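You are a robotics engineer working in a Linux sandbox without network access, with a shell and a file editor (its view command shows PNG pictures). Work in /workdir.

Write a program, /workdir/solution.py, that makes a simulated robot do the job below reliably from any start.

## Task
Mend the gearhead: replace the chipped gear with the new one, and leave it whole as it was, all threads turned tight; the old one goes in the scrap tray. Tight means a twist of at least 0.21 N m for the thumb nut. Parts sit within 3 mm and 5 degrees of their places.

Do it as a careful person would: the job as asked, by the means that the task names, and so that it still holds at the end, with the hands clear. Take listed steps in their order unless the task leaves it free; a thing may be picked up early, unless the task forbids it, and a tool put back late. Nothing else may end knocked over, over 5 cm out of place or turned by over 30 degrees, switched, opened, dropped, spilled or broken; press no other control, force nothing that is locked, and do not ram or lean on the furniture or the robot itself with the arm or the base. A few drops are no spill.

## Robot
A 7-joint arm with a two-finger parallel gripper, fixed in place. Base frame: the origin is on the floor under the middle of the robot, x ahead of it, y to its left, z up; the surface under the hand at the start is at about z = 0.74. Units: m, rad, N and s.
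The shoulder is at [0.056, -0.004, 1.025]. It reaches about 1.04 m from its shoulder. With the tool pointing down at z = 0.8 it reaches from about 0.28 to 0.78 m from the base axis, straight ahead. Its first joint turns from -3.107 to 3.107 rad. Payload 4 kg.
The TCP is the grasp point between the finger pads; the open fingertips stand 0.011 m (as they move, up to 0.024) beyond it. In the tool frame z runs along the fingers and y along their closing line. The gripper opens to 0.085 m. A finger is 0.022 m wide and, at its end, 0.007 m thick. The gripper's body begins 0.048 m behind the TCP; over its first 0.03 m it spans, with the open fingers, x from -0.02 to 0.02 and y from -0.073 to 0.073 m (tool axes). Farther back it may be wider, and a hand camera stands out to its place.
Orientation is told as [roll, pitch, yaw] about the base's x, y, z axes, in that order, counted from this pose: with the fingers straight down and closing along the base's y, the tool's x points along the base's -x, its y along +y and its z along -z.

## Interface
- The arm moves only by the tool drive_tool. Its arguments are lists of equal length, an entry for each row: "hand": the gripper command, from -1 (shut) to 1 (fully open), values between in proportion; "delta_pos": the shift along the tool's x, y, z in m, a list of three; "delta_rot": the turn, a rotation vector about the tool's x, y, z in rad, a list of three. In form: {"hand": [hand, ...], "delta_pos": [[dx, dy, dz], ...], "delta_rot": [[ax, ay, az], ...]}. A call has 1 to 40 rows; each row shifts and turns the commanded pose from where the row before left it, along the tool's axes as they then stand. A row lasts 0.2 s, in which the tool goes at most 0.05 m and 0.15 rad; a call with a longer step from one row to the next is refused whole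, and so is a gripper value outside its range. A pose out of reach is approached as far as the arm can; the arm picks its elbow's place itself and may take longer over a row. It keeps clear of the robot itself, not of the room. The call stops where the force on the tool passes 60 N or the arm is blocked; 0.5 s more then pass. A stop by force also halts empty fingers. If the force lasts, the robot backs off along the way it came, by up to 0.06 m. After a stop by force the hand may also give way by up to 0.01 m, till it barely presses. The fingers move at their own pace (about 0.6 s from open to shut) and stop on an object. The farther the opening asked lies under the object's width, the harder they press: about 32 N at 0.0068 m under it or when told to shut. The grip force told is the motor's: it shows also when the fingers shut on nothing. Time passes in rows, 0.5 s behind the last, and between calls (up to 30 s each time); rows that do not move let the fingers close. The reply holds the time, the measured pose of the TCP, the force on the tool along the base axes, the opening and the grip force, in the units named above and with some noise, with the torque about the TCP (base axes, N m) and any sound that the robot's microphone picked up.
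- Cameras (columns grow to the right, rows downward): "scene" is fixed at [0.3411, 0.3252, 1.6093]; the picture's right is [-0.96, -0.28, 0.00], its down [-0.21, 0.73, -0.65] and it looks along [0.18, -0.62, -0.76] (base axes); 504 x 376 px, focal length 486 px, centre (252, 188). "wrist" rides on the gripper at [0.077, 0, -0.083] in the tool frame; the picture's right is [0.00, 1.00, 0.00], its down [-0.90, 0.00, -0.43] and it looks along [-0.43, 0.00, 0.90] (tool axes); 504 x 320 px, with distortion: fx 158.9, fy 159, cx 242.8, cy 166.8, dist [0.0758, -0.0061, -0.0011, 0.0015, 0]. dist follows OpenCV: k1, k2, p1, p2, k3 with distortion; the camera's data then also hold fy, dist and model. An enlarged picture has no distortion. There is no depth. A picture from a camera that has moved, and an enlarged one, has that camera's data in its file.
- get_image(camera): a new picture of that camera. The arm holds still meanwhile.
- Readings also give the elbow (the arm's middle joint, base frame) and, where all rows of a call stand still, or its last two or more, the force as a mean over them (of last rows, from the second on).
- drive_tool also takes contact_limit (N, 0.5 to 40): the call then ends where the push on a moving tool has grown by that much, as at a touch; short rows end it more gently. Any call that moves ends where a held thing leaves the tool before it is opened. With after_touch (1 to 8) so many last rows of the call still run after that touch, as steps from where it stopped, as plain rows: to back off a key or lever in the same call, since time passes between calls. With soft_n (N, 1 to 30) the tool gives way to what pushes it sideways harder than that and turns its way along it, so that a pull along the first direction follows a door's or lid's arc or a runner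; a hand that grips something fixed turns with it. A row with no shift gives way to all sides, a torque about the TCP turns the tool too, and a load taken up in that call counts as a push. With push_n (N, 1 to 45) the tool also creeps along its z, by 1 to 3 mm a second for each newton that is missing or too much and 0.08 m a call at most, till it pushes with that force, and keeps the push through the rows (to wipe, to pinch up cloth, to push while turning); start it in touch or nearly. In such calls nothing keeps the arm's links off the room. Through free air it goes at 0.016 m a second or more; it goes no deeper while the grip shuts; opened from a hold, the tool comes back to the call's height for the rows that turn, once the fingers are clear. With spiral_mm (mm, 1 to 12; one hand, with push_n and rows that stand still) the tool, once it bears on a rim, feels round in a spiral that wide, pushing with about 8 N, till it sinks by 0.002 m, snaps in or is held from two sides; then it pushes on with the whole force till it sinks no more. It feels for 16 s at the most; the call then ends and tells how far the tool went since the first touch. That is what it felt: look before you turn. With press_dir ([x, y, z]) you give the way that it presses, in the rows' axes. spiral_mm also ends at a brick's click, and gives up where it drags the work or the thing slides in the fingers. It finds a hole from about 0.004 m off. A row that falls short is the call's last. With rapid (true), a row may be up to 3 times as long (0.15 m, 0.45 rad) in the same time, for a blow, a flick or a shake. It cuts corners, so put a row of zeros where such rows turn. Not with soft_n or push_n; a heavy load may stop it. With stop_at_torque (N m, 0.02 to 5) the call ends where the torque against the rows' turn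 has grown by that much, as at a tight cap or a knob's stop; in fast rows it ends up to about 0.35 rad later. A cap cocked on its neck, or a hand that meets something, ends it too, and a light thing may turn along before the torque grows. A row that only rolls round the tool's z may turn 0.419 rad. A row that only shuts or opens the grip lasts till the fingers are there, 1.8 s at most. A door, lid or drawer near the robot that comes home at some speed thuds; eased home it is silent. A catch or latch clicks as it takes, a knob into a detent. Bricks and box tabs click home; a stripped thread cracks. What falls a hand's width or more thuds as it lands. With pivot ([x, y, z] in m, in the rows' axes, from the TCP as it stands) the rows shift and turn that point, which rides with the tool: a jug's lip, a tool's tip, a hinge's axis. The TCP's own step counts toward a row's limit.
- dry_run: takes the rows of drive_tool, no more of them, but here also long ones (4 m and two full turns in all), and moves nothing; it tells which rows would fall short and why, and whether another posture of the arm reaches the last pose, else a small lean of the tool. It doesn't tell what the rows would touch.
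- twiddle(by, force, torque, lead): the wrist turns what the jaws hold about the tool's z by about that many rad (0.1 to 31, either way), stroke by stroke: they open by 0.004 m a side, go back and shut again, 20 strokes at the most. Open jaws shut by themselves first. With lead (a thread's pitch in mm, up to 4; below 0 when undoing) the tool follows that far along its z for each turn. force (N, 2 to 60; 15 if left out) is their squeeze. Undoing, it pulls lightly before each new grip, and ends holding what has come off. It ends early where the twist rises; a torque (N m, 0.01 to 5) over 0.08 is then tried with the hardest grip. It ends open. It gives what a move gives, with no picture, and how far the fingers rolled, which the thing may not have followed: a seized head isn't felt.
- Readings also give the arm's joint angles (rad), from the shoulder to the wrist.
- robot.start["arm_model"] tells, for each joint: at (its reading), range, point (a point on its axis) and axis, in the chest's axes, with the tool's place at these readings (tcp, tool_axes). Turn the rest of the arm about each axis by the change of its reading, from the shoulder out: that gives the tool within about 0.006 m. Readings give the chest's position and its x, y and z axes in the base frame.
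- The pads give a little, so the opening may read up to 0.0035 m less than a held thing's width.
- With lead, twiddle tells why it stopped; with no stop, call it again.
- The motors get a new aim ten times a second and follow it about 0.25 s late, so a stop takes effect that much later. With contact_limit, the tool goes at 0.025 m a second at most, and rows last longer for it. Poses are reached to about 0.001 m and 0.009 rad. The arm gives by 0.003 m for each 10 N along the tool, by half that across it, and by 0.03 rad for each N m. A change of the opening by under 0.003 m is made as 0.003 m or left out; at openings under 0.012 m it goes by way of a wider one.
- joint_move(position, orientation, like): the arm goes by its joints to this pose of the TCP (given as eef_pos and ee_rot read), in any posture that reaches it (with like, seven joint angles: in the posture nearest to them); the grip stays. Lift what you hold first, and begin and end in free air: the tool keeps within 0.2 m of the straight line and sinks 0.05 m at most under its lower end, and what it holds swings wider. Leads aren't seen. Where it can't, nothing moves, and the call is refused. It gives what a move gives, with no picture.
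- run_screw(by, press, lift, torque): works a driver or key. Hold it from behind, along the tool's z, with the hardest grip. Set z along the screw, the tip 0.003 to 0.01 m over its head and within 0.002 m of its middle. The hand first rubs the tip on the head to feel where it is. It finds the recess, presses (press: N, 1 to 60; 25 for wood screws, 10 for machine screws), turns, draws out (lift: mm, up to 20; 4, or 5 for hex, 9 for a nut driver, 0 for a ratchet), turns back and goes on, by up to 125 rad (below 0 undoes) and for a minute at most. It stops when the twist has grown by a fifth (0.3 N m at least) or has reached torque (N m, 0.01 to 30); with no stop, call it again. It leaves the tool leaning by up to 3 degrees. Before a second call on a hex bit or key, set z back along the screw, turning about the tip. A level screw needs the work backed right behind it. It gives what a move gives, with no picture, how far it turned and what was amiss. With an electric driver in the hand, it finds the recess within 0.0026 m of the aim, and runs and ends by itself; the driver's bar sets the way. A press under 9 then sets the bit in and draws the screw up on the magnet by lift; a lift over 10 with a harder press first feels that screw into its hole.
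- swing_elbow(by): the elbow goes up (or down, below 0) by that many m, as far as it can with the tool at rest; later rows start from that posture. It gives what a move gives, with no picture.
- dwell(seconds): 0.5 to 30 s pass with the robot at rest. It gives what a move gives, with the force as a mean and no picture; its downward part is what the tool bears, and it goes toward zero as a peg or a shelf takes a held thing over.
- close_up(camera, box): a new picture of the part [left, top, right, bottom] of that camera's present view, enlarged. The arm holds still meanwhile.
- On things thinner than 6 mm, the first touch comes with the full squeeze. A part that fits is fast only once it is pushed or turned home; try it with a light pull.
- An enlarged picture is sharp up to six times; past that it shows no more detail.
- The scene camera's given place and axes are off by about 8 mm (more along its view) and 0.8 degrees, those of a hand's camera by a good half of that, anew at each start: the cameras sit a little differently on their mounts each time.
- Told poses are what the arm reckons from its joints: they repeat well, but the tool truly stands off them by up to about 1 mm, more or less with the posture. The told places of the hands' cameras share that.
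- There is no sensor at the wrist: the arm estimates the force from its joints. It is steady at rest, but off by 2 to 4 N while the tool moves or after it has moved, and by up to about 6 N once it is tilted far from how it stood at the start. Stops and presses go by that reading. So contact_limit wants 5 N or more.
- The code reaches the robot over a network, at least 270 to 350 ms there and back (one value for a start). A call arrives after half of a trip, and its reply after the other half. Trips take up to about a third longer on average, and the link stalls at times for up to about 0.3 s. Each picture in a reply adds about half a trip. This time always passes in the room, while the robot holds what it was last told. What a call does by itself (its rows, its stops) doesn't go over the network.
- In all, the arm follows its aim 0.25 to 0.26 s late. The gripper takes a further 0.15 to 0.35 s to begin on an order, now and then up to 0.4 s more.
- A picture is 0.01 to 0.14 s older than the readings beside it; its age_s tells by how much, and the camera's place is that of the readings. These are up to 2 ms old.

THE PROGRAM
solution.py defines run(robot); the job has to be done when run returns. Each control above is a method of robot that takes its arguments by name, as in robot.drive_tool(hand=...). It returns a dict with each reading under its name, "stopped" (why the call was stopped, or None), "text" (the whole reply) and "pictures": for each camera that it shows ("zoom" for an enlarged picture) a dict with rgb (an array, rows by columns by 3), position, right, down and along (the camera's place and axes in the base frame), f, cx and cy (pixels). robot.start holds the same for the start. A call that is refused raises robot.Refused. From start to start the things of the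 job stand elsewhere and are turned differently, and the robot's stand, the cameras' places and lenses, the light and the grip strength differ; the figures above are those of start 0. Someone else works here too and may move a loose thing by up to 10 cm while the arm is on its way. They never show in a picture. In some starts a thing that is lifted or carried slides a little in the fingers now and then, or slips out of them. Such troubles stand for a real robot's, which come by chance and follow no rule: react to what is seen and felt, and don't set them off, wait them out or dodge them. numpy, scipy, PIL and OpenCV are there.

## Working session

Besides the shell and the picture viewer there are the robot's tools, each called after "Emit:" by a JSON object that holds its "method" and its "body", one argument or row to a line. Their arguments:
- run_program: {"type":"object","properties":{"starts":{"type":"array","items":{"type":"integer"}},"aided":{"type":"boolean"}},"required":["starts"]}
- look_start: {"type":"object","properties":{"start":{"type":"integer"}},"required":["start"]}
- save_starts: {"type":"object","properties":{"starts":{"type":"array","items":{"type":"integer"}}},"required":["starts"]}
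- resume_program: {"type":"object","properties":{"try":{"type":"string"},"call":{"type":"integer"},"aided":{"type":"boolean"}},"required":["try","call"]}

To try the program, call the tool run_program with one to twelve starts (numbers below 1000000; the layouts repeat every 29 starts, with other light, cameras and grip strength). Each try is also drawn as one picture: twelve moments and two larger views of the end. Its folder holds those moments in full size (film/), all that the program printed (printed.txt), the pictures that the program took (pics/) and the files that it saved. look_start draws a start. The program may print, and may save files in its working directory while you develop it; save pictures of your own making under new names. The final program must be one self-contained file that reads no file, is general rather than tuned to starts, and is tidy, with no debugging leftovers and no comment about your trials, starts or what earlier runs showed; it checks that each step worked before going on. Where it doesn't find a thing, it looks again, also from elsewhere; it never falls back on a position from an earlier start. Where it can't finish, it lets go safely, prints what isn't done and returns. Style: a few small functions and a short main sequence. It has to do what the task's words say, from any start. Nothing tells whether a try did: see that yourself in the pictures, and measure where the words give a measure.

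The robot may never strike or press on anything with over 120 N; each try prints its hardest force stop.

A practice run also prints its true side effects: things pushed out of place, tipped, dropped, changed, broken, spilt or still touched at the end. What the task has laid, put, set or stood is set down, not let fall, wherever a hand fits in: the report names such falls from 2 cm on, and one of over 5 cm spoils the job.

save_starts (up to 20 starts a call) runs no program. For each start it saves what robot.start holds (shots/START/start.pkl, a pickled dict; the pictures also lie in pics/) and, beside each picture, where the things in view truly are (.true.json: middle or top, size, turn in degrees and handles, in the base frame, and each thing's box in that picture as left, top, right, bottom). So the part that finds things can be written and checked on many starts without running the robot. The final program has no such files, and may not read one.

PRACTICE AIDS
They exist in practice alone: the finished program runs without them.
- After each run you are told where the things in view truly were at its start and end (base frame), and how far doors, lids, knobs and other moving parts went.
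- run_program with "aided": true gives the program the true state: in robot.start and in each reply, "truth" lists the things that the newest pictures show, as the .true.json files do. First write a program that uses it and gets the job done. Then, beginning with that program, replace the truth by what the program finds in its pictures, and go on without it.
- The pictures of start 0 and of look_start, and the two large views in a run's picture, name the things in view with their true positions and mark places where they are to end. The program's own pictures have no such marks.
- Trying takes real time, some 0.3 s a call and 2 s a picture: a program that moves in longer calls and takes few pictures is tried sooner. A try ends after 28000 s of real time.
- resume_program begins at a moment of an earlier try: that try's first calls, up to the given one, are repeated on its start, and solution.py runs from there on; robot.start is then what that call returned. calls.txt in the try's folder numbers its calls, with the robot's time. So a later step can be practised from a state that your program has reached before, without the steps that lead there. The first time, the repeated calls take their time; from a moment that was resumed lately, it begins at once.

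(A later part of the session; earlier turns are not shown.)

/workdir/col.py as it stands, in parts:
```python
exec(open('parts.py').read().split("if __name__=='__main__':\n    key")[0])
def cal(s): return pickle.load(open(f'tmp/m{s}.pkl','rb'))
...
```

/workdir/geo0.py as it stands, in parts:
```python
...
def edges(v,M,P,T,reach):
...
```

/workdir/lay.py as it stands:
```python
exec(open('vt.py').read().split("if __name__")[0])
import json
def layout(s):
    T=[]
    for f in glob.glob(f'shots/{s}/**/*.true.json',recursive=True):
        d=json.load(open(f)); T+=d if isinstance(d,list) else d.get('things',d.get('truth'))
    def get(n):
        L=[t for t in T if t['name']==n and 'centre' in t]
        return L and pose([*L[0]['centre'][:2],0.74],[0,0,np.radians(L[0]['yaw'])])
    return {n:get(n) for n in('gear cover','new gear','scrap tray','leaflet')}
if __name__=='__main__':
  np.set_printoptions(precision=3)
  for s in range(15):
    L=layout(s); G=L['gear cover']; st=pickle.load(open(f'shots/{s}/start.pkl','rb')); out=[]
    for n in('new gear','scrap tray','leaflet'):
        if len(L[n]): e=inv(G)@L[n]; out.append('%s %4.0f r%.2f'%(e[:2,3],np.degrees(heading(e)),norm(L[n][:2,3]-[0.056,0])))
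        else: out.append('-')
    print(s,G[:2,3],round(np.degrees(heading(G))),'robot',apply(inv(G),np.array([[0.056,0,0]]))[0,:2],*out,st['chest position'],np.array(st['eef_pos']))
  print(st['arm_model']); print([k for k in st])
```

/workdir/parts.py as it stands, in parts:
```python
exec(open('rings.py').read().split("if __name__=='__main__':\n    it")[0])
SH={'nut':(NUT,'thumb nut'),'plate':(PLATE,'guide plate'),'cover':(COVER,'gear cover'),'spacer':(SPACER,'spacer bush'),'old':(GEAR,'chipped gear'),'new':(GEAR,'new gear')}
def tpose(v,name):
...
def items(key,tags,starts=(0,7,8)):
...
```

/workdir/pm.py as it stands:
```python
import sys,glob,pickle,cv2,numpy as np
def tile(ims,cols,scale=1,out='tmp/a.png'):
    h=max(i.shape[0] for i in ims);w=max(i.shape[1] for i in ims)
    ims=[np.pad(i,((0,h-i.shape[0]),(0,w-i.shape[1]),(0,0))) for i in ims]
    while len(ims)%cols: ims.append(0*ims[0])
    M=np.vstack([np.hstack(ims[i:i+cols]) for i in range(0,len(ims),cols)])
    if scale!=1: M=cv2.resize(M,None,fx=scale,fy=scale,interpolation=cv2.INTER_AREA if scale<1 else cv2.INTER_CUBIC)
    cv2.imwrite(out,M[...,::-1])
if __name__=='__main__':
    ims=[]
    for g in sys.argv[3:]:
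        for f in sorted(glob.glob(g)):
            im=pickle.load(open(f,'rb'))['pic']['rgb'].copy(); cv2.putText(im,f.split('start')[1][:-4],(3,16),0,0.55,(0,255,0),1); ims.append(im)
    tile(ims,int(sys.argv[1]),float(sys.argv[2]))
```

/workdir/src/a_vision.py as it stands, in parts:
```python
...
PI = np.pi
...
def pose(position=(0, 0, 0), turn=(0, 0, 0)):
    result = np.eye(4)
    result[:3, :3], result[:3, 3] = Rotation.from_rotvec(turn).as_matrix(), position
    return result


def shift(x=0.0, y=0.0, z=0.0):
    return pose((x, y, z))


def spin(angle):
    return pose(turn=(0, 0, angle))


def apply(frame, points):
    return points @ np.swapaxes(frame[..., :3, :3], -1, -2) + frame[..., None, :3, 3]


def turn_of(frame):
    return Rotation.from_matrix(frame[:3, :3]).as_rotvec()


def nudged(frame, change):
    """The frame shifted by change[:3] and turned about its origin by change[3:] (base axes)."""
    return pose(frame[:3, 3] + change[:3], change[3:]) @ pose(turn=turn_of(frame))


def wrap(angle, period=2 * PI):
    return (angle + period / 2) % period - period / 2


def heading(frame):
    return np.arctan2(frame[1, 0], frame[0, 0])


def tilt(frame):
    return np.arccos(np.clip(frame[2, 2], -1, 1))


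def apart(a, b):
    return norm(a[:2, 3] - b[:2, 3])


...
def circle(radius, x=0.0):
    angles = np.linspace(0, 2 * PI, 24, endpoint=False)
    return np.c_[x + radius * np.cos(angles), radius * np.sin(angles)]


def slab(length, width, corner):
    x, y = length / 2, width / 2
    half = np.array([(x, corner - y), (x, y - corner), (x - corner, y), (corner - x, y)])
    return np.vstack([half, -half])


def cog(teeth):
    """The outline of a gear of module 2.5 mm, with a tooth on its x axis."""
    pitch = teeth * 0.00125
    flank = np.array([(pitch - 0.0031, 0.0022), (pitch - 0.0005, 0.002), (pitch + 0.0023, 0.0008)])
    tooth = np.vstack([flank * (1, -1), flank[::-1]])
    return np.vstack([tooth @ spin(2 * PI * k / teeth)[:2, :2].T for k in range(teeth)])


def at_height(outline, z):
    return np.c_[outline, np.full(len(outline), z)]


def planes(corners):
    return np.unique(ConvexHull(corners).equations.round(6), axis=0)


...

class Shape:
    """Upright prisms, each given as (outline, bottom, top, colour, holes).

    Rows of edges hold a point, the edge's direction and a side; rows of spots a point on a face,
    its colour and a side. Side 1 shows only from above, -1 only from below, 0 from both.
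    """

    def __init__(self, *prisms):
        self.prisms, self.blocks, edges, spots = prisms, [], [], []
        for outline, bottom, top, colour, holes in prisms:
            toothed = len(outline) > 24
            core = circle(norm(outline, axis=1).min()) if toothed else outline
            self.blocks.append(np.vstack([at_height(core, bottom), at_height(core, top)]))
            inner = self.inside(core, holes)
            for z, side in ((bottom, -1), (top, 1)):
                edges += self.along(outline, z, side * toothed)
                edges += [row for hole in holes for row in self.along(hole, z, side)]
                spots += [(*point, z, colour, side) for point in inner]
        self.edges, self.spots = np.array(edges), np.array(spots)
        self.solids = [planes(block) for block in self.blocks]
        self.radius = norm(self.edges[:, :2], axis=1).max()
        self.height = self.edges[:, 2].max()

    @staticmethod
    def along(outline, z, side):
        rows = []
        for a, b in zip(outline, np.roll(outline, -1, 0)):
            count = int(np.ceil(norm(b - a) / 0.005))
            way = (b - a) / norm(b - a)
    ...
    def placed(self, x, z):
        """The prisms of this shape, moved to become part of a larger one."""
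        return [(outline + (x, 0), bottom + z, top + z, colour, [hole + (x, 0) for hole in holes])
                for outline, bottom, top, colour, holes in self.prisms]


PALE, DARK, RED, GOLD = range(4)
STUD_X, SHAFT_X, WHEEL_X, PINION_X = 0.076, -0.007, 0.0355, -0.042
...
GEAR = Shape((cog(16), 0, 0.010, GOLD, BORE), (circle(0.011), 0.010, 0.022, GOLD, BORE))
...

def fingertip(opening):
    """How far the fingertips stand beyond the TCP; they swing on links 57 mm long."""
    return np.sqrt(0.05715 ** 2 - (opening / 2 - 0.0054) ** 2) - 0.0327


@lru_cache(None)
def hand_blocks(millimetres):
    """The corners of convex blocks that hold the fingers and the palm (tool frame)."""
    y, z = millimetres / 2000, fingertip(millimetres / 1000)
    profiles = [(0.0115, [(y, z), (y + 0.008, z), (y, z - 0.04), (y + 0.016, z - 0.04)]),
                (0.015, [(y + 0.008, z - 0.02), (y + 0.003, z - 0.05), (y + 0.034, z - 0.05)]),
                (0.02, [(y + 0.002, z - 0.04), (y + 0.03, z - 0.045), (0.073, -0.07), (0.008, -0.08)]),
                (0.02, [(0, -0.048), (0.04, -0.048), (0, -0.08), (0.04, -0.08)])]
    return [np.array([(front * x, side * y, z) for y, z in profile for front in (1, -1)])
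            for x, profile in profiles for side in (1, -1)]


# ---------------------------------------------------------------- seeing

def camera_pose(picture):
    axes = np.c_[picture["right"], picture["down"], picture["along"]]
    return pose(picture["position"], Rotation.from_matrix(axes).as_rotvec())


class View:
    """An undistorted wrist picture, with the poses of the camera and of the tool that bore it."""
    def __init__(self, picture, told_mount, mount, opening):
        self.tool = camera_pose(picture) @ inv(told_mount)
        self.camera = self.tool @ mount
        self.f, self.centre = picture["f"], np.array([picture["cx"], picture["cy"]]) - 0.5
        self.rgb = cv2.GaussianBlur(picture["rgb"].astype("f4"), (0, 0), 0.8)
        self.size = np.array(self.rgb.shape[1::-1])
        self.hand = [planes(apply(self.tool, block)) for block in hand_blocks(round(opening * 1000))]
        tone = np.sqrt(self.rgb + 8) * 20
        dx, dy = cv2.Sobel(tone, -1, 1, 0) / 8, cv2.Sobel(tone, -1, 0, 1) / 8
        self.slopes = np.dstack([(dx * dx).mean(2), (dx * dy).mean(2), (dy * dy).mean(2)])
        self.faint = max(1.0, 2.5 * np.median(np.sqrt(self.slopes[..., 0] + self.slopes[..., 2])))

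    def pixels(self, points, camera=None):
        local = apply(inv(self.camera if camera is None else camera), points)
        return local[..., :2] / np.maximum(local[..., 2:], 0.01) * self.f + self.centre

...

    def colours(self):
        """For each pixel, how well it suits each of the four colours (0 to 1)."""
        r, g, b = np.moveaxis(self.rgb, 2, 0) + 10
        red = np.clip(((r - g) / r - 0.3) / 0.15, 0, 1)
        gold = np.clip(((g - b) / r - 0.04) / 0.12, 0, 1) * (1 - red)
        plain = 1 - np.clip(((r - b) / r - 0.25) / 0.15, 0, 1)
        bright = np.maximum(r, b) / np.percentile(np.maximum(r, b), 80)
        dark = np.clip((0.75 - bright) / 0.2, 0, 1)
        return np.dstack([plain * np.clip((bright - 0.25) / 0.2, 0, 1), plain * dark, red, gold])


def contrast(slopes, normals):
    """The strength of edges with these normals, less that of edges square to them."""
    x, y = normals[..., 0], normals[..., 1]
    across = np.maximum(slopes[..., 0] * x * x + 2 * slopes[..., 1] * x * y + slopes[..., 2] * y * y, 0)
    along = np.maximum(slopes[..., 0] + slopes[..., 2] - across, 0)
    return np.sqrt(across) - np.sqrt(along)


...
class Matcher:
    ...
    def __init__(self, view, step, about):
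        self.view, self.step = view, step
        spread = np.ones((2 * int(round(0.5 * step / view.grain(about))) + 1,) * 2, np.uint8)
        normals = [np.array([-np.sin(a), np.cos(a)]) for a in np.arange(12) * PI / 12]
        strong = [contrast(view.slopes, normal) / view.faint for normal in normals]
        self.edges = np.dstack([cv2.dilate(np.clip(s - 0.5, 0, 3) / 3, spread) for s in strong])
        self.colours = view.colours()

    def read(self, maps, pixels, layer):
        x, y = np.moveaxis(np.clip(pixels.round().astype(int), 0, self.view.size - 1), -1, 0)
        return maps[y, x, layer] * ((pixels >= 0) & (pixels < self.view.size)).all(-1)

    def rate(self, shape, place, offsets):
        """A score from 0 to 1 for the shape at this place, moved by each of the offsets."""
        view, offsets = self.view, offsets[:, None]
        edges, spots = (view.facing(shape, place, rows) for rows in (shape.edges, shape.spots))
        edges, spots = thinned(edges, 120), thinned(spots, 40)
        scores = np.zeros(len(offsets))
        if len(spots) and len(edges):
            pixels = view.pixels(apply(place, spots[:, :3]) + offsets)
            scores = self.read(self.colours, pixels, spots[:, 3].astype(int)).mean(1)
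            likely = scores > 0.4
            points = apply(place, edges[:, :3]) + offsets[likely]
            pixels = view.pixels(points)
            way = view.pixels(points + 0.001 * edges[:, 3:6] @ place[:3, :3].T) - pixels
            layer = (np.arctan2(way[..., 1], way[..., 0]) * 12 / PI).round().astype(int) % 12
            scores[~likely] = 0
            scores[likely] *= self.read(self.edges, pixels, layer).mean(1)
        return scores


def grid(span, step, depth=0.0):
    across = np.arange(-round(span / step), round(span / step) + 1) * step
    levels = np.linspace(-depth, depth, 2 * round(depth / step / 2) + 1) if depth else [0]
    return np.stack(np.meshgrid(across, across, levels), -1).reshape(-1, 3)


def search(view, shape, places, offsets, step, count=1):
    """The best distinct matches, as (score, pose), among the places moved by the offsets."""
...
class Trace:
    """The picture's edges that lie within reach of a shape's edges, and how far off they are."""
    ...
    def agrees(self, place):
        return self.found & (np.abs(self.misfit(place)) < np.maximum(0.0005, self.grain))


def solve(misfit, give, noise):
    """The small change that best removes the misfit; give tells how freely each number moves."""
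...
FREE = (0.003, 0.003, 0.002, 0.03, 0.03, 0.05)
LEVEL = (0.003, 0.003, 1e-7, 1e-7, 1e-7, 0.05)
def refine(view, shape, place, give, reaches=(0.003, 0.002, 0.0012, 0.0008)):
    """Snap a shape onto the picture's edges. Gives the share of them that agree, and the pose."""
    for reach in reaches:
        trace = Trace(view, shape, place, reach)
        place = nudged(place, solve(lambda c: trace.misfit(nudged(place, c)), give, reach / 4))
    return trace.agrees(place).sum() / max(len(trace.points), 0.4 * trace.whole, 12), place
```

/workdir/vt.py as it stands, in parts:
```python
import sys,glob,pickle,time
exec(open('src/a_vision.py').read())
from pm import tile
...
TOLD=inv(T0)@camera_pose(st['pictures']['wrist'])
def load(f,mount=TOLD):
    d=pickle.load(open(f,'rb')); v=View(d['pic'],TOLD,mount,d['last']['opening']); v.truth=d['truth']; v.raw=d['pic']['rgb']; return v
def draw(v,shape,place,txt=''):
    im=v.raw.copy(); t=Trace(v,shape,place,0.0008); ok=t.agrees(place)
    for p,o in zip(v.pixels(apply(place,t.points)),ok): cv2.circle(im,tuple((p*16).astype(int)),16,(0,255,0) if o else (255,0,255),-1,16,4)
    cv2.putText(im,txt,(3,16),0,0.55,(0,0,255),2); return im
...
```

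```bash
cd /workdir; python3 - <<'EOF'
s=open('src/a_vision.py').read()
head,rest=s.split("class Shape:")
body,rest=rest.split("PALE, DARK, RED, GOLD = range(4)")
body=body.replace("""    Rows of edges hold""","""    It looks the same when turned by its period; a period of 0 means that it is round.
    Rows of edges hold""").replace("def __init__(self, *prisms):\n        self.prisms, self.blocks, edges, spots = prisms, [], [], []","def __init__(self, period, *prisms):\n        self.period, self.prisms, self.blocks, edges, spots = period, prisms, [], [], []")
body=body.replace("""        self.height = self.edges[:, 2].max()
""","""        self.height = self.edges[:, 2].max()

    def turns(self, step, span=np.inf):
        \"\"\"Turns about z that move the rim step by step, by up to span either way.\"\"\"
        count = int(np.ceil(min(self.period / 2 * self.radius, span) / step - 0.5))
        return [spin(k * step / self.radius) for k in range(-count, count + 1)]
""")
_,rest=rest.split("def fingertip(opening):")
shapes='''PALE, DARK, RED, GOLD, BROWN = range(5)
STUD_X, SHAFT_X, WHEEL_X = 0.076, -0.007, 0.0355
GEAR_Z, COVER_Z, SPACER_Z, PLATE_Z, NUT_Z = 0.022, 0.034, 0.044, 0.062, 0.071
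SHAFT_TOP, STUD_TOP, TRAY_FLOOR = 0.058, 0.083, 0.004
BORE = [circle(0.0043)]
STUD_HOLES = [circle(0.0047, STUD_X), circle(0.0047, -STUD_X)]

NUT = Shape(0, (circle(0.0148), 0.005, 0.016, DARK, BORE))
SPACER = Shape(0, (circle(0.009), 0, 0.012, PALE, BORE))
NEW_GEAR, OLD_GEAR = [
    Shape(PI / 8, (cog(16), 0, 0.010, colour, BORE), (circle(0.011), 0.010, 0.022, colour, BORE))
    for colour in (GOLD, BROWN)]
PLATE = Shape(2 * PI, (slab(0.176, 0.042, 0.010), 0, 0.009, GOLD,
                       STUD_HOLES + [circle(0.011, SHAFT_X), circle(0.0138, WHEEL_X)]))
COVER = Shape(2 * PI, (slab(0.176, 0.062, 0.008), 0, 0.028, RED, STUD_HOLES + [circle(0.011, WHEEL_X)]),
              (circle(0.010, SHAFT_X), 0.028, 0.047, RED, []))
TRAY = Shape(PI, (slab(0.130, 0.100, 0.004), 0, 0.035, GOLD, []))
HOUSING = Shape(PI, (slab(0.225, 0.090, 0.001), 0, 0.010, PALE, []),
                (slab(0.176, 0.062, 0.008), 0.010, COVER_Z, RED, []))
PINS = Shape(2 * PI, *[(circle(radius, x), GEAR_Z, top, PALE, []) for radius, x, top in (
    (0.004, STUD_X, STUD_TOP), (0.004, -STUD_X, STUD_TOP),
    (0.004, SHAFT_X, SHAFT_TOP), (0.011, WHEEL_X, SHAFT_TOP))])
GEARHEAD = Shape(2 * PI, *HOUSING.prisms, *COVER.placed(0, COVER_Z), *PLATE.placed(0, PLATE_Z),
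                 *NUT.placed(STUD_X, NUT_Z), *NUT.placed(-STUD_X, NUT_Z))


'''
s=head+"class Shape:"+body+shapes+"def fingertip(opening):"+rest
s=s.replace("""        self.hand = [planes(apply(self.tool, block)) for block in hand_blocks(round(opening * 1000))]
""","""        self.hand, self.open = [], np.ones(self.rgb.shape[:2], "f4")
        for block in apply(self.tool, hand_blocks(round(opening * 1000))):
            self.hand.append(planes(block))
            cv2.fillConvexPoly(self.open, cv2.convexHull(self.pixels(block).astype("i4")), 0)
        self.open[[0, -1]] = self.open[:, [0, -1]] = 0
""")
s=s.replace("""    return [np.array([(front * x, side * y, z) for y, z in profile for front in (1, -1)])
            for x, profile in profiles for side in (1, -1)]""","""    return np.array([[(front * x, side * y, z) for y, z in profile for front in (1, -1)]
                     for x, profile in profiles for side in (1, -1)])""")
s=s.replace("""(0.015, [(y + 0.008, z - 0.02), (y + 0.003, z - 0.05), (y + 0.034, z - 0.05)]),""","""(0.015, [(y + 0.008, z - 0.02), (y + 0.012, z - 0.02), (y + 0.003, z - 0.05),
                         (y + 0.034, z - 0.05)]),""")
a=s.index("    def colours(self):"); b=s.index("def contrast(")
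s=s[:a]+'''    def colours(self):
        """For each pixel, how well it suits each of the five colours (0 to 1)."""
        r, g, b = np.moveaxis(self.rgb, 2, 0) + 10
        bright = np.maximum(r, b) / np.percentile(np.maximum(r, b), 80)
        yellow, glare = (g - b) / r, ramp(g, 250, 262)
        red, plain = ramp((r - g) / r, 0.35, 0.5), ramp((r - b) / r, 0.4, 0.25)
        warm = ramp(yellow, 0.04, 0.15) * (1 - red)
        gold = warm * np.maximum(ramp(yellow, 0.22, 0.28), ramp(bright, 0.6, 0.8))
        brown = warm * ramp(yellow, 0.36, 0.28) * ramp(bright, 0.95, 0.75)
        return np.dstack([plain * ramp(bright, 0.25, 0.45), plain * ramp(bright, 0.8, 0.6), red,
                          np.maximum(gold, 0.8 * glare), brown])


def ramp(values, none, full):
    return np.clip((values - none) / (full - none), 0, 1)


'''+s[b:]
a=s.index("    def read(self, maps"); b=s.index("    def rate(")
s=s[:a]+'''    def read(self, maps, pixels, layer):
        """The mean of the maps at each row of pixels, leaving out those behind the hand."""
        x, y = np.moveaxis(np.clip(pixels.round().astype(int), 0, self.view.size - 1), -1, 0)
        seen = self.view.open[y, x]
        return (maps[y, x, layer] * seen).sum(1) / np.maximum(seen.sum(1), 0.4 * seen.shape[1])

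'''+s[b:]
s=s.replace("spots[:, 3].astype(int)).mean(1)","spots[:, 3].astype(int))").replace("self.read(self.edges, pixels, layer).mean(1)","self.read(self.edges, pixels, layer)")
s=s.replace("np.clip(s - 0.5, 0, 3) / 3","ramp(s, 0.5, 3.5)")
s+='''

def fit(view, shape, guesses, span, depth, give=FREE):
    """The best fit of a shape within span and depth of the guesses, as (agreement, pose)."""
    step = 0.0015 if shape.radius < 0.03 else 0.0025
    places = [guess @ turn for guess in guesses for turn in shape.turns(step, span)]
    matches = search(view, shape, places, grid(span, step, depth), step, 2)
    fits = [refine(view, shape, place, give) for _, place in matches]
    return max(fits, key=lambda result: result[0], default=(0, guesses[0]))
'''
open('src/a_vision.py','w').write(s)
s=open('vt.py').read()
s=s.replace("d=pickle.load(open(f,'rb')); v=View(","d=pickle.load(open(f,'rb')); d['pic']=undist(d['pic']); v=View(").replace("def load(","""def undist(p):
    if 'dist' not in p: return p
    K=np.array([[p['f'],0,p['cx']-.5],[0,p['fy'],p['cy']-.5],[0,0,1]]); K2=K.copy(); K2[0,0]=K2[1,1]=p['f']*1.06
    q={k:v for k,v in p.items() if k!='dist'}; q['rgb']=cv2.undistort(p['rgb'],K,np.array(p['dist']),None,K2); q['f']=K2[0,0]; return q
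def load(""")
open('vt.py','w').write(s)
s=open('parts.py').read()
s=s.replace("'old':(GEAR","'old':(OLD_GEAR").replace("'new':(GEAR","'new':(NEW_GEAR")
open('parts.py','w').write(s)
EOF
cat > loc.py <<'EOF'
exec(open('parts.py').read().split("if __name__=='__main__':\n    key")[0])
def cal(s): return pickle.load(open(f'tmp/m{s}.pkl','rb'))
rng=np.random.default_rng(1)
for key in SH:
  for tags in(['before','parked','on','done'],['held','over'],['in']):
    Q=[];D=[];t0=time.time()
    for v,p in items(key,tags,(0,7,8)):
        sh=SH[key][0]
        if tags[0]!='before' and pickle.load(open(glob.glob(f'runs/007_start{v.name}.pkl')[0],'rb'))['last']['opening']<0.01: continue
        _,ref=refine(v,sh,p,LEVEL)
        g=shift(*rng.uniform(-.008,.008,2),rng.uniform(-.004,.004))@p@spin(rng.uniform(-.05,.05))
        q,r=fit(v,sh,[g],0.012,0.006); e=inv(v.tool[:3,:3])@(r-ref)[:3,3]*1000
        Q.append(q); D.append([*e,tilt(r)*1000,wrap(heading(r)-heading(ref),sh.period)*1000 if sh.period else 0])
        if norm(e)>2.5 or q<0.6: print('   ',v.name,q,e)
    if Q: print(key,tags[0],len(Q),'q min %.2f med %.2f'%(min(Q),np.median(Q)),'mean',np.mean(D,0),'sd',np.std(D,0),'%.2fs'%((time.time()-t0)/len(Q)))
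print('negatives')
for key,tag,x,z in(('spacer','new_done',SHAFT_X,SPACER_Z),('spacer','old0_before',SHAFT_X,SPACER_Z),('spacer','empty',SHAFT_X,SPACER_Z),('new','empty',SHAFT_X,GEAR_Z),('old','empty',SHAFT_X,GEAR_Z),('new','old0_before',SHAFT_X,GEAR_Z),('old','new_done',SHAFT_X,GEAR_Z),('plate','cover_done',0,PLATE_Z),('cover','empty',0,COVER_Z),('nut','plate_done',STUD_X,NUT_Z),('nut','empty',STUD_X,NUT_Z)):
    Q=[]
    for s in(0,7,8):
        m,G=cal(s)
        for f in sorted(glob.glob(f'runs/007_start{s}/*_{tag}.pkl')):
            q,r=fit(load(f,m),SH[key][0],[G@shift(x,0,z)],0.012,0.006); Q.append('%.2f(%.0f)'%(q,1000*norm((inv(G@shift(x,0,z))@r)[:3,3])))
    print(key,tag,*Q)
EOF
python3 loc.py
```

```text
    0/091_nutB_done 0 [-3.63 -7.37 -0.3 ]
nut before 24 q min 0.00 med 1.00 mean [ 0.6  -0.22 -0.63 34.1   0.  ] sd [0.91 1.5  0.33 9.01 0.  ] 0.19s
nut held 16 q min 0.93 med 0.98 mean [ 0.49  0.08 -0.15 29.76  0.  ] sd [0.41 0.2  0.51 5.61 0.  ] 0.19s
    0/078_plate_done 0.8021978021978022 [ 0.15  0.48 -2.48]
plate before 12 q min 0.80 med 0.91 mean [ 0.25  0.   -1.34 18.83  0.51] sd [0.13 0.16 0.4  9.16 0.79] 0.24s
    0/075_plate_over 0.9044585987261147 [ 1.38  0.08 -2.17]
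    7/023_plate0_held 0.9322033898305084 [-0.41 -0.37 -2.64]
plate held 9 q min 0.88 med 0.90 mean [ 0.39 -0.03 -1.85 23.94 -1.5 ] sd [ 0.5   0.21  0.46 15.07  1.59] 0.25s
plate in 3 q min 0.87 med 0.87 mean [ 0.34  0.01 -1.09 17.66  0.23] sd [0.14 0.13 0.16 8.24 0.4 ] 0.28s
cover before 12 q min 0.70 med 0.80 mean [ 0.07  0.02  0.3  10.2  -0.23] sd [0.29 0.13 0.75 6.89 1.42] 0.28s
cover held 9 q min 0.76 med 0.83 mean [-0.24 -0.05 -0.98  9.49  0.25] sd [0.18 0.26 0.57 4.93 1.92] 0.22s
cover in 3 q min 0.77 med 0.79 mean [-0.1   0.2  -0.79 12.63  1.71] sd [0.2  0.2  0.19 3.54 0.63] 0.20s
    7/034_spacer0_before 0.9833333333333333 [ 1.03 -0.06 -2.29]
spacer before 12 q min 0.88 med 0.99 mean [ 0.72  0.01 -1.8  19.11  0.  ] sd [0.13 0.03 0.23 2.12 0.  ] 0.13s
spacer held 9 q min 0.94 med 0.98 mean [-0.01 -0.03  0.12 24.88  0.  ] sd [ 0.51  0.09  0.56 10.89  0.  ] 0.13s
spacer in 3 q min 0.85 med 0.88 mean [-0.45 -0.03 -0.02 33.73  0.  ] sd [0.48 0.31 0.14 4.09 0.  ] 0.12s
old before 3 q min 0.81 med 0.81 mean [ 0.43 -0.   -0.95  2.28  0.41] sd [0.13 0.03 0.27 0.4  0.86] 0.31s
old held 3 q min 0.81 med 0.85 mean [ 0.19  0.16  0.03 17.83  3.57] sd [0.5  0.1  0.62 3.1  2.13] 0.33s
new before 6 q min 0.94 med 0.97 mean [ 0.8  -0.02 -1.44 10.41 -0.19] sd [0.13 0.05 0.3  1.91 1.29] 0.39s
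new held 6 q min 0.89 med 0.94 mean [ 0.45  0.06 -0.31 15.26  0.82] sd [0.14 0.09 0.28 6.67 2.9 ] 0.35s
new in 3 q min 0.80 med 0.80 mean [ 0.56  0.12 -0.79 12.33  2.56] sd [0.11 0.11 0.04 3.62 2.75] 0.40s
negatives
spacer new_done 0.61(12) 0.31(17) 0.59(15)
spacer old0_before 0.40(14) 0.43(18) 0.32(12)
spacer empty 0.35(14) 0.30(14) 0.23(13) 0.52(17) 0.33(17) 0.18(13) 0.45(18) 0.30(15) 0.18(18)
new empty 0.00(0) 0.00(0) 0.00(0) 0.00(0) 0.00(0) 0.00(0) 0.00(0) 0.20(18) 0.00(0)
old empty 0.00(0) 0.00(0) 0.00(0) 0.00(0) 0.00(0) 0.00(0) 0.00(0) 0.00(0) 0.00(0)
new old0_before 0.17(14) 0.00(0) 0.17(20)
old new_done 0.00(0) 0.00(0) 0.00(0)
plate cover_done 0.00(0) 0.00(0) 0.00(0)
cover empty 0.30(11) 0.58(6) 0.22(17) 0.42(8) 0.56(6) 0.20(14) 0.33(10) 0.47(9) 0.37(10)
nut plate_done 0.00(0) 0.00(0) 0.00(0)
nut empty 0.00(0) 0.00(0) 0.00(0) 0.00(0) 0.00(0) 0.00(0) 0.00(0) 0.00(0) 0.00(0)
```

```bash
cd /workdir; grep -n -i "reach" runs/007_start*/printed.txt | cut -c1-330 | head -20; grep -n -B3 -A3 "left the tool" runs/007_start12/printed.txt | cut -c1-260 | head -30; python3 -c "
import pickle
p=pickle.load(open('shots/0/start.pkl','rb'))['pictures']['wrist']; print({k:v for k,v in p.items() if k!='rgb'})"; grep -n "twidd" runs/008_start0/printed.txt | cut -c1-420 | head -5;  sed -n '/nutB_over/,/nutB_s1/p' runs/007_start7/printed.txt | cut -c1-200
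```

```text
runs/007_start0/printed.txt:451:  drive 661.6 [0.5315, -0.2559, 0.8536] [-0.003, 0.002, 0.316] F [1.0, 0.6, -0.1] M [-0.14, 0.05, 0.03] o 0.042 g 0.0 j7 3.06  ['out of reach, approached as far as the arm can: row 8 (row 8: joint 7 at its end (1 is at the shoulder); short by 0.0 m and 0.279 rad)']
runs/007_start12/printed.txt:324:  drive 513.6 [0.3621, -0.6604, 0.8323] [-0.002, 0.0, 0.784] F [-1.4, 1.0, -1.0] M [-0.26, -0.31, 0.2] o 0.0 g 31.2 j7 -1.206  ['out of reach, approached as far as the arm can: row 2 (row 2: joint 4 at its end (1 is at the shoulder); short by 0.011 m and 0.0 rad)']
runs/007_start12/printed.txt:325:  drive 514.9 [0.3614, -0.6627, 0.8318] [-0.007, 0.002, 0.784] F [1.8, -0.3, -1.8] M [-0.16, 0.23, 0.17] o 0.0 g 30.7 j7 -1.21  ['out of reach, approached as far as the arm can: row 1 (row 1: joint 4 at its end (1 is at the shoulder); short by 0.021 m and 0.0 rad)']
runs/007_start12/printed.txt:326:  drive 516.3 [0.3614, -0.6639, 0.832] [-0.011, 0.004, 0.784] F [3.0, -0.3, -1.9] M [-0.19, 0.39, 0.17] o 0.0 g 31.3 j7 -1.208  ['out of reach, approached as far as the arm can: row 1 (row 1: joint 4 at its end (1 is at the shoulder); short by 0.02 m and 0.0 rad)']
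runs/007_start12/printed.txt:327:  drive 518.4 [0.3608, -0.6662, 0.8281] [-0.014, 0.007, 0.785] F [-0.4, 0.8, -2.7] M [-0.38, -0.01, 0.22] o 0.0 g 31.6 j7 -1.201  ['out of reach, approached as far as the arm can: row 4 (row 4: joint 4 at its end (1 is at the shoulder); short by 0.004 m and 0.0 rad)']
runs/007_start12/printed.txt:332:  drive 521.9 [0.3599, -0.665, 0.8347] [-0.012, 0.005, 0.786] F [1.4, 0.9, -1.3] M [-0.35, 0.21, 0.25] o 0.036 g 0.1 j7 -1.197  ['out of reach, approached as far as the arm can: row 1 (row 1: joint 4 at its end (1 is at the shoulder); short by 0.007 m and 0.017 rad)']
runs/007_start12/printed.txt:333:  drive 524.3 [0.3595, -0.664, 0.8449] [-0.014, 0.007, 0.785] F [1.1, 1.1, -1.1] M [-0.28, 0.05, 0.26] o 0.0853 g 0.0 j7 -1.189  ['out of reach, approached as far as the arm can: row 1 (row 1: joint 4 at its end (1 is at the shoulder); short by 0.021 m and 0.017 rad)']
runs/007_start12/printed.txt:335:  drive 526.8 [0.3584, -0.6621, 0.8558] [-0.014, 0.007, 0.785] F [2.3, 0.4, -2.2] M [-0.15, 0.19, 0.1] o 0.0853 g 0.0 j7 -1.199  ['out of reach, approached as far as the arm can: row 1 (row 1: joint 4 at its end (1 is at the shoulder); short by 0.024 m and 0.017 rad)']
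177-  drive 347.0 [0.354, -0.6081, 0.8584] [0.002, 0.0, 0.787] F [-0.1, 1.1, -3.2] M [-0.36, -0.08, 0.07] o 0.042 g 38.6 j7 -1.011  
178-snap 23 plate0_held
179-   truth guide plate [0.354, -0.608, 0.84] -135.0 0
180:  drive 349.1 [0.411, -0.4696, 0.8592] [-0.004, -0.003, 0.785] F [1.3, 0.5, -2.2] M [-0.07, 0.12, 0.11] o 0.0 g 30.5 j7 -1.049 stopped in row 5: the held thing left the tool; the commanded pose is now the measured one 
181-  drive 351.2 [0.4809, -0.2969, 0.776] [-0.002, -0.001, 0.785] F [0.7, -0.6, -1.2] M [-0.13, 0.09, 0.09] o 0.0 g 30.5 j7 -1.222  
182-snap 24 plate_low
183-   truth guide plate [0.34, -0.494, 0.753] -144.0 173
--
378-  drive 578.0 [0.3469, -0.5042, 0.7875] [0.0, 0.007, 0.545] F [1.8, 1.3, -2.2] M [-0.42, 0.29, 0.15] o 0.0624 g 0.0 j7 -1.114  
379-  drive 579.7 [0.3474, -0.5048, 0.7812] [-0.005, 0.002, 0.536] F [-0.7, -0.5, -1.2] M [-0.07, -0.13, 0.13] o 0.0624 g 0.0 j7 -1.112 stopped in row 4: the force on the tool changed by as much as was asked; the commanded pos 
380-  drive 581.5 [0.3473, -0.5043, 0.7815] [0.0, -0.002, 0.536] F [-0.4, 0.7, -0.3] M [-0.3, -0.03, 0.23] o 0.0 g 28.6 j7 -1.114  
381:  drive 582.7 [0.3473, -0.5039, 0.7991] [-0.002, -0.002, 0.536] F [0.8, 0.5, -3.5] M [-0.25, 0.15, 0.14] o 0.0 g 29.3 j7 -1.122 stopped in row 3: the held thing left the tool; the commanded pose is now the measured one 
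382-snap 70 plate1_held
383-   truth guide plate [0.347, -0.504, 0.75] -149.0 174
384-  drive 585.0 [0.3441, -0.556, 0.8] [0.129, -0.08, 0.787] F [-0.6, 3.5, 1.3] M [-0.37, 0.2, 0.17] o 0.0 g 30.4 j7 -0.986 stopped in row 3: the arm was blocked (hand on something outside); the commanded pose is n ['stops so far: 1']
{'position': array([ 0.2329, -0.299 ,  1.1427]), 'right': array([1.2e-03, 1.0e+00, 8.0e-04]), 'down': array([ 0.902 , -0.0014,  0.4318]), 'along': array([ 4.318e-01,  2.000e-04, -9.020e-01]), 'f': 158.9, 'cx': 242.8, 'cy': 166.8, 'fy': 159.0, 'dist': array([ 0.0758, -0.0061, -0.0011,  0.0015,  0.    ]), 'model': 'radial', 'age_s': 0.107}
snap 82 nutB_over
   truth thumb nut [0.265, -0.555, 0.84] -133.0 1
  drive 629.2 [0.2638, -0.5557, 0.8445] [0.0, 0.0, -1.724] F [0.3, 0.8, 2.4] M [-0.15, 0.07, 0.14] o 0.0293 g 32.1 j7 2.621 stopped in row 19: the force on the tool changed by as much as was asked; th
NUT foot 0.8178960687280763
  drive 630.4 [0.2638, -0.5557, 0.8445] [0.0, 0.0, -1.724] F [-1.3, 2.3, 4.3] M [-0.13, 0.05, 0.16] o 0.0293 g 31.4 j7 2.62  
  drive 634.9 [0.2645, -0.5555, 0.8443] [-0.002, -0.002, 0.354] F [-1.0, 1.6, 3.7] M [0.22, 0.32, 0.25] o 0.0293 g 32.0 j7 -0.934  
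stroke 0 foot 0.8176960687280763
  drive 637.3 [0.2645, -0.5555, 0.8443] [0.001, -0.002, 0.358] F [0.1, 0.0, 0.4] M [0.22, 0.29, 0.23] o 0.0293 g 31.9 j7 -0.934 stopped in row 7: the force on the tool changed by as much as was asked;
  drive 638.4 [0.2645, -0.5555, 0.8443] [0.002, 0.002, 0.358] F [-1.0, 0.4, 1.6] M [0.39, 0.2, 0.26] o 0.0293 g 32.2 j7 -0.935  
PULL False
  drive 639.7 [0.2651, -0.5556, 0.8444] [0.002, 0.002, 0.358] F [1.1, 0.3, 1.0] M [0.09, 0.18, 0.18] o 0.0425 g 0.0 j7 -0.937  
  drive 643.8 [0.2647, -0.556, 0.8448] [0.002, -0.003, -1.723] F [2.3, 0.3, 0.6] M [-0.08, 0.64, 0.03] o 0.0425 g 0.1 j7 2.119  
  drive 644.9 [0.264, -0.5557, 0.8428] [0.0, -0.002, -1.728] F [2.0, 0.5, 1.6] M [-0.03, 0.55, 0.12] o 0.0425 g 0.1 j7 2.115  
snap 83 nutB_s0
   truth thumb nut [0.264, -0.556, 0.825] -14.0 0
  drive 647.4 [0.2638, -0.5557, 0.8432] [0.0, -0.002, -1.728] F [2.0, 0.5, 1.7] M [-0.03, 0.66, 0.11] o 0.0305 g 31.9 j7 2.115  
  drive 648.5 [0.2639, -0.5557, 0.8432] [0.0, -0.002, -1.728] F [0.3, 2.2, 3.7] M [-0.03, 0.66, 0.13] o 0.0305 g 31.9 j7 2.115  
  drive 652.8 [0.2641, -0.5553, 0.843] [0.0, 0.0, 0.349] F [-1.6, 3.4, 2.3] M [-0.04, 0.2, 0.17] o 0.0305 g 31.8 j7 -1.063  
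stroke 1 foot 0.8163960687280762
  drive 655.1 [0.2642, -0.5553, 0.843] [0.004, 0.001, 0.351] F [-0.6, 1.6, 0.6] M [0.08, 0.27, 0.15] o 0.0305 g 31.6 j7 -1.066 stopped in row 7: the force on the tool changed by as much as was asked; 
  drive 656.2 [0.2642, -0.5553, 0.843] [0.004, 0.001, 0.351] F [0.3, 0.8, 0.5] M [0.04, 0.26, 0.14] o 0.0305 g 32.0 j7 -1.066  
PULL False
  drive 657.6 [0.2651, -0.5558, 0.8429] [0.003, 0.001, 0.359] F [0.8, 0.6, 0.3] M [0.04, 0.23, 0.14] o 0.0425 g 0.1 j7 -1.061  
  drive 662.0 [0.2639, -0.5562, 0.8432] [0.005, 0.0, -1.723] F [1.9, 0.8, 1.0] M [-0.1, 0.39, 0.06] o 0.0425 g 0.1 j7 2.112  
  drive 663.1 [0.2651, -0.5558, 0.8428] [-0.005, 0.002, -1.735] F [1.5, -1.0, 0.7] M [0.14, 0.25, 0.1] o 0.0425 g 0.1 j7 2.1  
snap 84 nutB_s1
```

```bash
cd /workdir; python3 - <<'EOF'
s=open('src/a_vision.py').read()
s=s.replace("self.period, self.prisms, self.blocks, edges, spots = period, prisms, [], [], []","self.period, self.prisms = period, prisms\n        self.blocks, self.solids, edges, spots = [], [], [], []")
s=s.replace("""            self.blocks.append(np.vstack([at_height(core, bottom), at_height(core, top)]))
""","""            self.blocks.append(prism(outline, bottom, top))
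            self.solids.append(planes(prism(core, bottom, top)))
""")
s=s.replace("""        self.solids = [planes(block) for block in self.blocks]
""","""        self.points = np.vstack([self.edges[:, :3], self.spots[:, :3], np.zeros(3)])
""")
s=s.replace("""def at_height(outline, z):
    return np.c_[outline, np.full(len(outline), z)]
""","""def prism(outline, bottom, top):
    return np.array([(x, y, z) for z in (bottom, top) for x, y in outline])
""")
s=s.replace("""

# ---------------------------------------------------------------- seeing""","""

@lru_cache(None)
def hand_points(millimetres):
    \"\"\"Points all over the hand, its camera and the wrist (tool frame).\"\"\"
    camera = prism(slab(0.05, 0.095, 0.005) + (0.075, 0), -0.11, -0.072)
    wrist = prism(slab(0.09, 0.09, 0.025), -0.3, -0.085)
    return np.vstack([(block * share + block[:, None] * (1 - share)).reshape(-1, 3)
                      for block in (*hand_blocks(millimetres), camera, wrist) for share in (0.25, 0.5)])


# ---------------------------------------------------------------- seeing""")
s=s.replace('''def apart(a, b):''','''def along_z(frame, z):
    """The frame moved up or down to this height."""
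    return shift(z=z - frame[2, 3]) @ frame


def apart(a, b):''').replace("def along_z(","def at_height(")
s+='''

def calibrate(views, frame, mount):
    """The gearhead's pose and the camera's true place on the hand, from views all round."""
    def traces(places, reach):
        return [Trace(view, GEARHEAD, place, reach) for view, place in zip(views, places)]

    def misfit(change):
        moved, camera = nudged(frame, change[:6]), mount @ pose(change[6:9], change[9:])
        return np.concatenate([trace.misfit(moved, trace.view.tool @ camera) for trace in found])

    found = traces([fit(view, GEARHEAD, [frame], 0.02, 0.012)[1] for view in views], 0.001)
    for noise in (0.01, 0.001, 0.0003, 0.0002, 0.0002):
        change = solve(misfit, LEVEL + (0.005,) * 6, noise)
        frame, mount = nudged(frame, change[:6]), mount @ pose(change[6:9], change[9:])
        for view in views:
            view.camera = view.tool @ mount
        if noise < 0.0005:
            found = traces([frame] * len(views), 0.0012)
    return np.concatenate([trace.agrees(frame) for trace in found]).mean(), frame, mount
'''
open('src/a_vision.py','w').write(s)
EOF
cat > src/b_arm.py <<'EOF'


# ---------------------------------------------------------------- moving

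class Trouble(Exception):
    """A step did not go as it should."""


class Slipped(Trouble):
    """The held part has left the fingers."""


DOWN = pose(turn=(0, PI, 0))
WIDEST, WRIST, REACH = 0.085, 0.31, 0.725


def hanging(position, yaw):
    """The tool's pose when it points straight down."""
    return pose(position, (0, 0, yaw)) @ DOWN


def lean_and_yaw(tool):
    axis = np.cross((0, 0, -1), tool[:3, 2])
    lean = axis / max(norm(axis), 1e-9) * tilt(tool @ DOWN)
    return lean, heading(pose(turn=-lean) @ tool @ DOWN)


class Arm:
    """The robot, driven by poses. Its aim is the pose that it was last told to take."""

    def __init__(self, robot):
        self.robot, self.reading, self.opening = robot, robot.start, WIDEST
        self.lens, self.aim = robot.start["pictures"]["wrist"], self.tool
        self.told_mount = self.mount = inv(self.tool) @ camera_pose(self.lens)
        self.shoulder = np.add(robot.start["chest position"], robot.start["arm_model"]["point"][1])

    @property
    def tool(self):
        turn = Rotation.from_euler("xyz", self.reading["ee_rot"]).as_rotvec()
        return pose(self.reading["eef_pos"], turn) @ DOWN

    def wrist(self, tool):
        return tool[:3, 3] - WRIST * tool[:3, 2] - self.shoulder

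    def reaches(self, tool):
        return norm(self.wrist(tool)) < REACH and norm(self.wrist(tool)[:2]) > 0.22

    def last_joint(self, tool):
        """About what the last joint would read at this pose."""
        def roll(at):
            return lean_and_yaw(at)[1] - np.arctan2(*self.wrist(at)[1::-1])

        return wrap(self.reading["joint angles"][6] + roll(tool) - roll(self.tool))

    def leaned(self, tool, pivot, spare=0.0):
        """The pose leaned outward about the pivot till it is in reach, with height to spare."""
        axis = np.cross(pivot - self.shoulder, (0, 0, 1))
        for angle in np.arange(0, 0.9, 0.03):
            result = pose(pivot, axis / norm(axis) * angle) @ shift(*-pivot) @ tool
            if norm(self.wrist(shift(z=spare) @ result)) < REACH:
                break
        return result

    def line(self, start, end, step):
        """Poses from start to end, turning the way that keeps the last joint in its range."""
        (lean, yaw), (end_lean, end_yaw) = lean_and_yaw(start), lean_and_yaw(end)
        roll, way = self.last_joint(end) - self.last_joint(start), end[:3, 3] - start[:3, 3]
        turn = roll + wrap(end_yaw - yaw - roll)
        count = int(max(norm(way) / step, np.hypot(turn, norm(end_lean - lean)) / 0.13)) + 1
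        return [pose(start[:3, 3] + way * t, lean + (end_lean - lean) * t) @ spin(yaw + turn * t) @ DOWN
                for t in np.arange(1, count + 1) / count]

    def drive(self, poses, **options):
        """Go through the poses, a row for each. Tells whether a limit in the options was met."""
        for first in range(0, len(poses), 40):
            batch = poses[first:first + 40]
            steps = [inv(a) @ b for a, b in zip([self.aim] + batch, batch)]
            self.reading = self.robot.drive_tool(
                hand=[self.opening / WIDEST * 2 - 1] * len(steps),
                delta_pos=[step[:3, 3].tolist() for step in steps],
                delta_rot=[turn_of(step).round(7).tolist() for step in steps], **options)
            why, self.aim = self.reading["stopped"], batch[-1]
            astray = norm(self.tool[:3, 3] - self.aim[:3, 3]) > 0.012
            if why or astray or "push_n" in options:
                self.aim = self.tool
            if why and "left the tool" in why:
                raise Slipped("it slipped out of the fingers")
            if why and options:
                return True
            if why or astray and "push_n" not in options:
                raise Trouble(why or "the arm fell short of its aim")
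        return False

    def follow(self, poses, step=0.045, **options):
        """Go straight from pose to pose. The aim is then drawn a little toward the reading."""
        rows = [row for a, b in zip([self.aim] + poses, poses) for row in self.line(a, b, step)]
        touched = self.drive(rows, **options)
        error = inv(self.aim) @ self.tool
        self.aim = self.aim @ pose(error[:3, 3] / 4, turn_of(error) / 4)
        return touched

    def lift(self, height, step=0.045, **options):
        return self.follow([shift(z=height) @ self.aim], step, **options)

    def roll(self, angle, **options):
        """Turn about the tool's z; a positive angle tightens a thread."""
        count = int(abs(angle) / 0.3) + 1
        return self.drive([self.aim @ spin(angle * (k + 1) / count) for k in range(count)], **options)

    def grip(self, opening):
        self.opening = opening
        self.drive([self.aim])
        return self.reading["opening"]

    def look(self, points=None):
        """An enlarged picture that frames the points, or else all that the camera sees."""
        lens = self.lens
        size = np.array(lens["rgb"].shape[1::-1])
        middle, half = size / 2, size / 2
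        if points is not None:
            local = apply(inv(self.tool @ self.mount), points)
            slopes = np.clip(local[:, :2] / np.maximum(local[:, 2:], 0.02), -2, 2)
            bulge = 1 + lens["dist"][0] * np.square(slopes).sum(1, keepdims=True)
            pixels = np.clip(slopes * bulge * lens["f"] + (lens["cx"], lens["cy"]), 0, size)
            half = size / 2 * max(*np.ptp(pixels, axis=0) / size, 1 / 6)
            middle = np.clip((pixels.min(0) + pixels.max(0)) / 2, half, size - half)
        box = np.r_[middle - half, middle + half].round().astype(int).tolist()
        picture = self.robot.close_up(camera="wrist", box=box)["pictures"]["zoom"]
        return View(picture, self.told_mount, self.mount, self.reading["opening"])

    def look_at(self, shape, place, span):
        corners = prism(slab(2 * span, 2 * span, 0), 0, 0)
        return self.look((apply(place, shape.points[::5])[:, None] + corners).reshape(-1, 3))
EOF
cat > glob1.py <<'EOF'
exec(open('lay.py').read().split("if __name__")[0]); exec(open('src/b_arm.py').read())
import lay
ims=[]
for s in range(15):
    st=pickle.load(open(f'shots/{s}/start.pkl','rb')); G=lay.layout(s)['gear cover']
    v=View(undist(st['pictures']['wrist']),TOLD,TOLD,0.085); v.raw=undist(st['pictures']['wrist'])['rgb']; t0=time.time()
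    base=at_height(shift(*v.camera[:3,3]),0.74)
    r=search(v,GEARHEAD,[base@t for t in GEARHEAD.turns(0.01)],grid(0.5,0.01),0.01,3)
    print(s,'%.1fs'%(time.time()-t0),['%.2f d%.0f a%.0f'%(q,1000*apart(p,G),np.degrees(wrap(heading(p)-heading(G)))) for q,p in r])
    ims.append(draw(v,GEARHEAD,r[0][1],str(s)) if r else v.raw)
tile(ims,4,0.75)
EOF
sed -i 's/^exec(open(.lay.py.).read().split("if __name__")\[0\]); /exec(open("vt.py").read().split("if __name__")[0]); /' glob1.py; python3 glob1.py
```

```text
0 6.2s ['0.72 d9 a-0', '0.45 d242 a-53', '0.41 d113 a171']
1 5.0s ['0.70 d13 a2', '0.38 d305 a-36', '0.38 d233 a159']
2 5.3s ['0.79 d5 a-0', '0.30 d553 a171', '0.29 d396 a4']
3 4.6s ['0.71 d15 a-3', '0.45 d416 a-46', '0.34 d411 a178']
4 4.6s ['0.64 d14 a-3', '0.38 d465 a173', '0.35 d213 a-135']
5 4.9s ['0.81 d28 a-8', '0.42 d395 a-3', '0.37 d78 a-22']
6 6.2s ['0.71 d16 a-175', '0.48 d107 a171', '0.31 d94 a-5']
7 6.2s ['0.77 d8 a2', '0.63 d176 a-87', '0.56 d169 a11']
8 5.0s ['0.81 d4 a-3', '0.43 d187 a159', '0.37 d231 a-31']
9 5.1s ['0.85 d7 a2', '0.52 d164 a168', '0.34 d410 a-87']
10 5.0s ['0.80 d5 a-0', '0.52 d451 a-132', '0.51 d247 a-123']
11 5.4s ['0.87 d5 a2', '0.50 d98 a87', '0.48 d190 a26']
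12 5.6s ['0.70 d14 a2', '0.57 d104 a140', '0.40 d360 a-17']
13 5.9s ['0.80 d7 a-3', '0.31 d164 a21', '0.27 d381 a130']
14 6.8s ['0.84 d6 a2', '0.47 d114 a87', '0.45 d137 a149']
```

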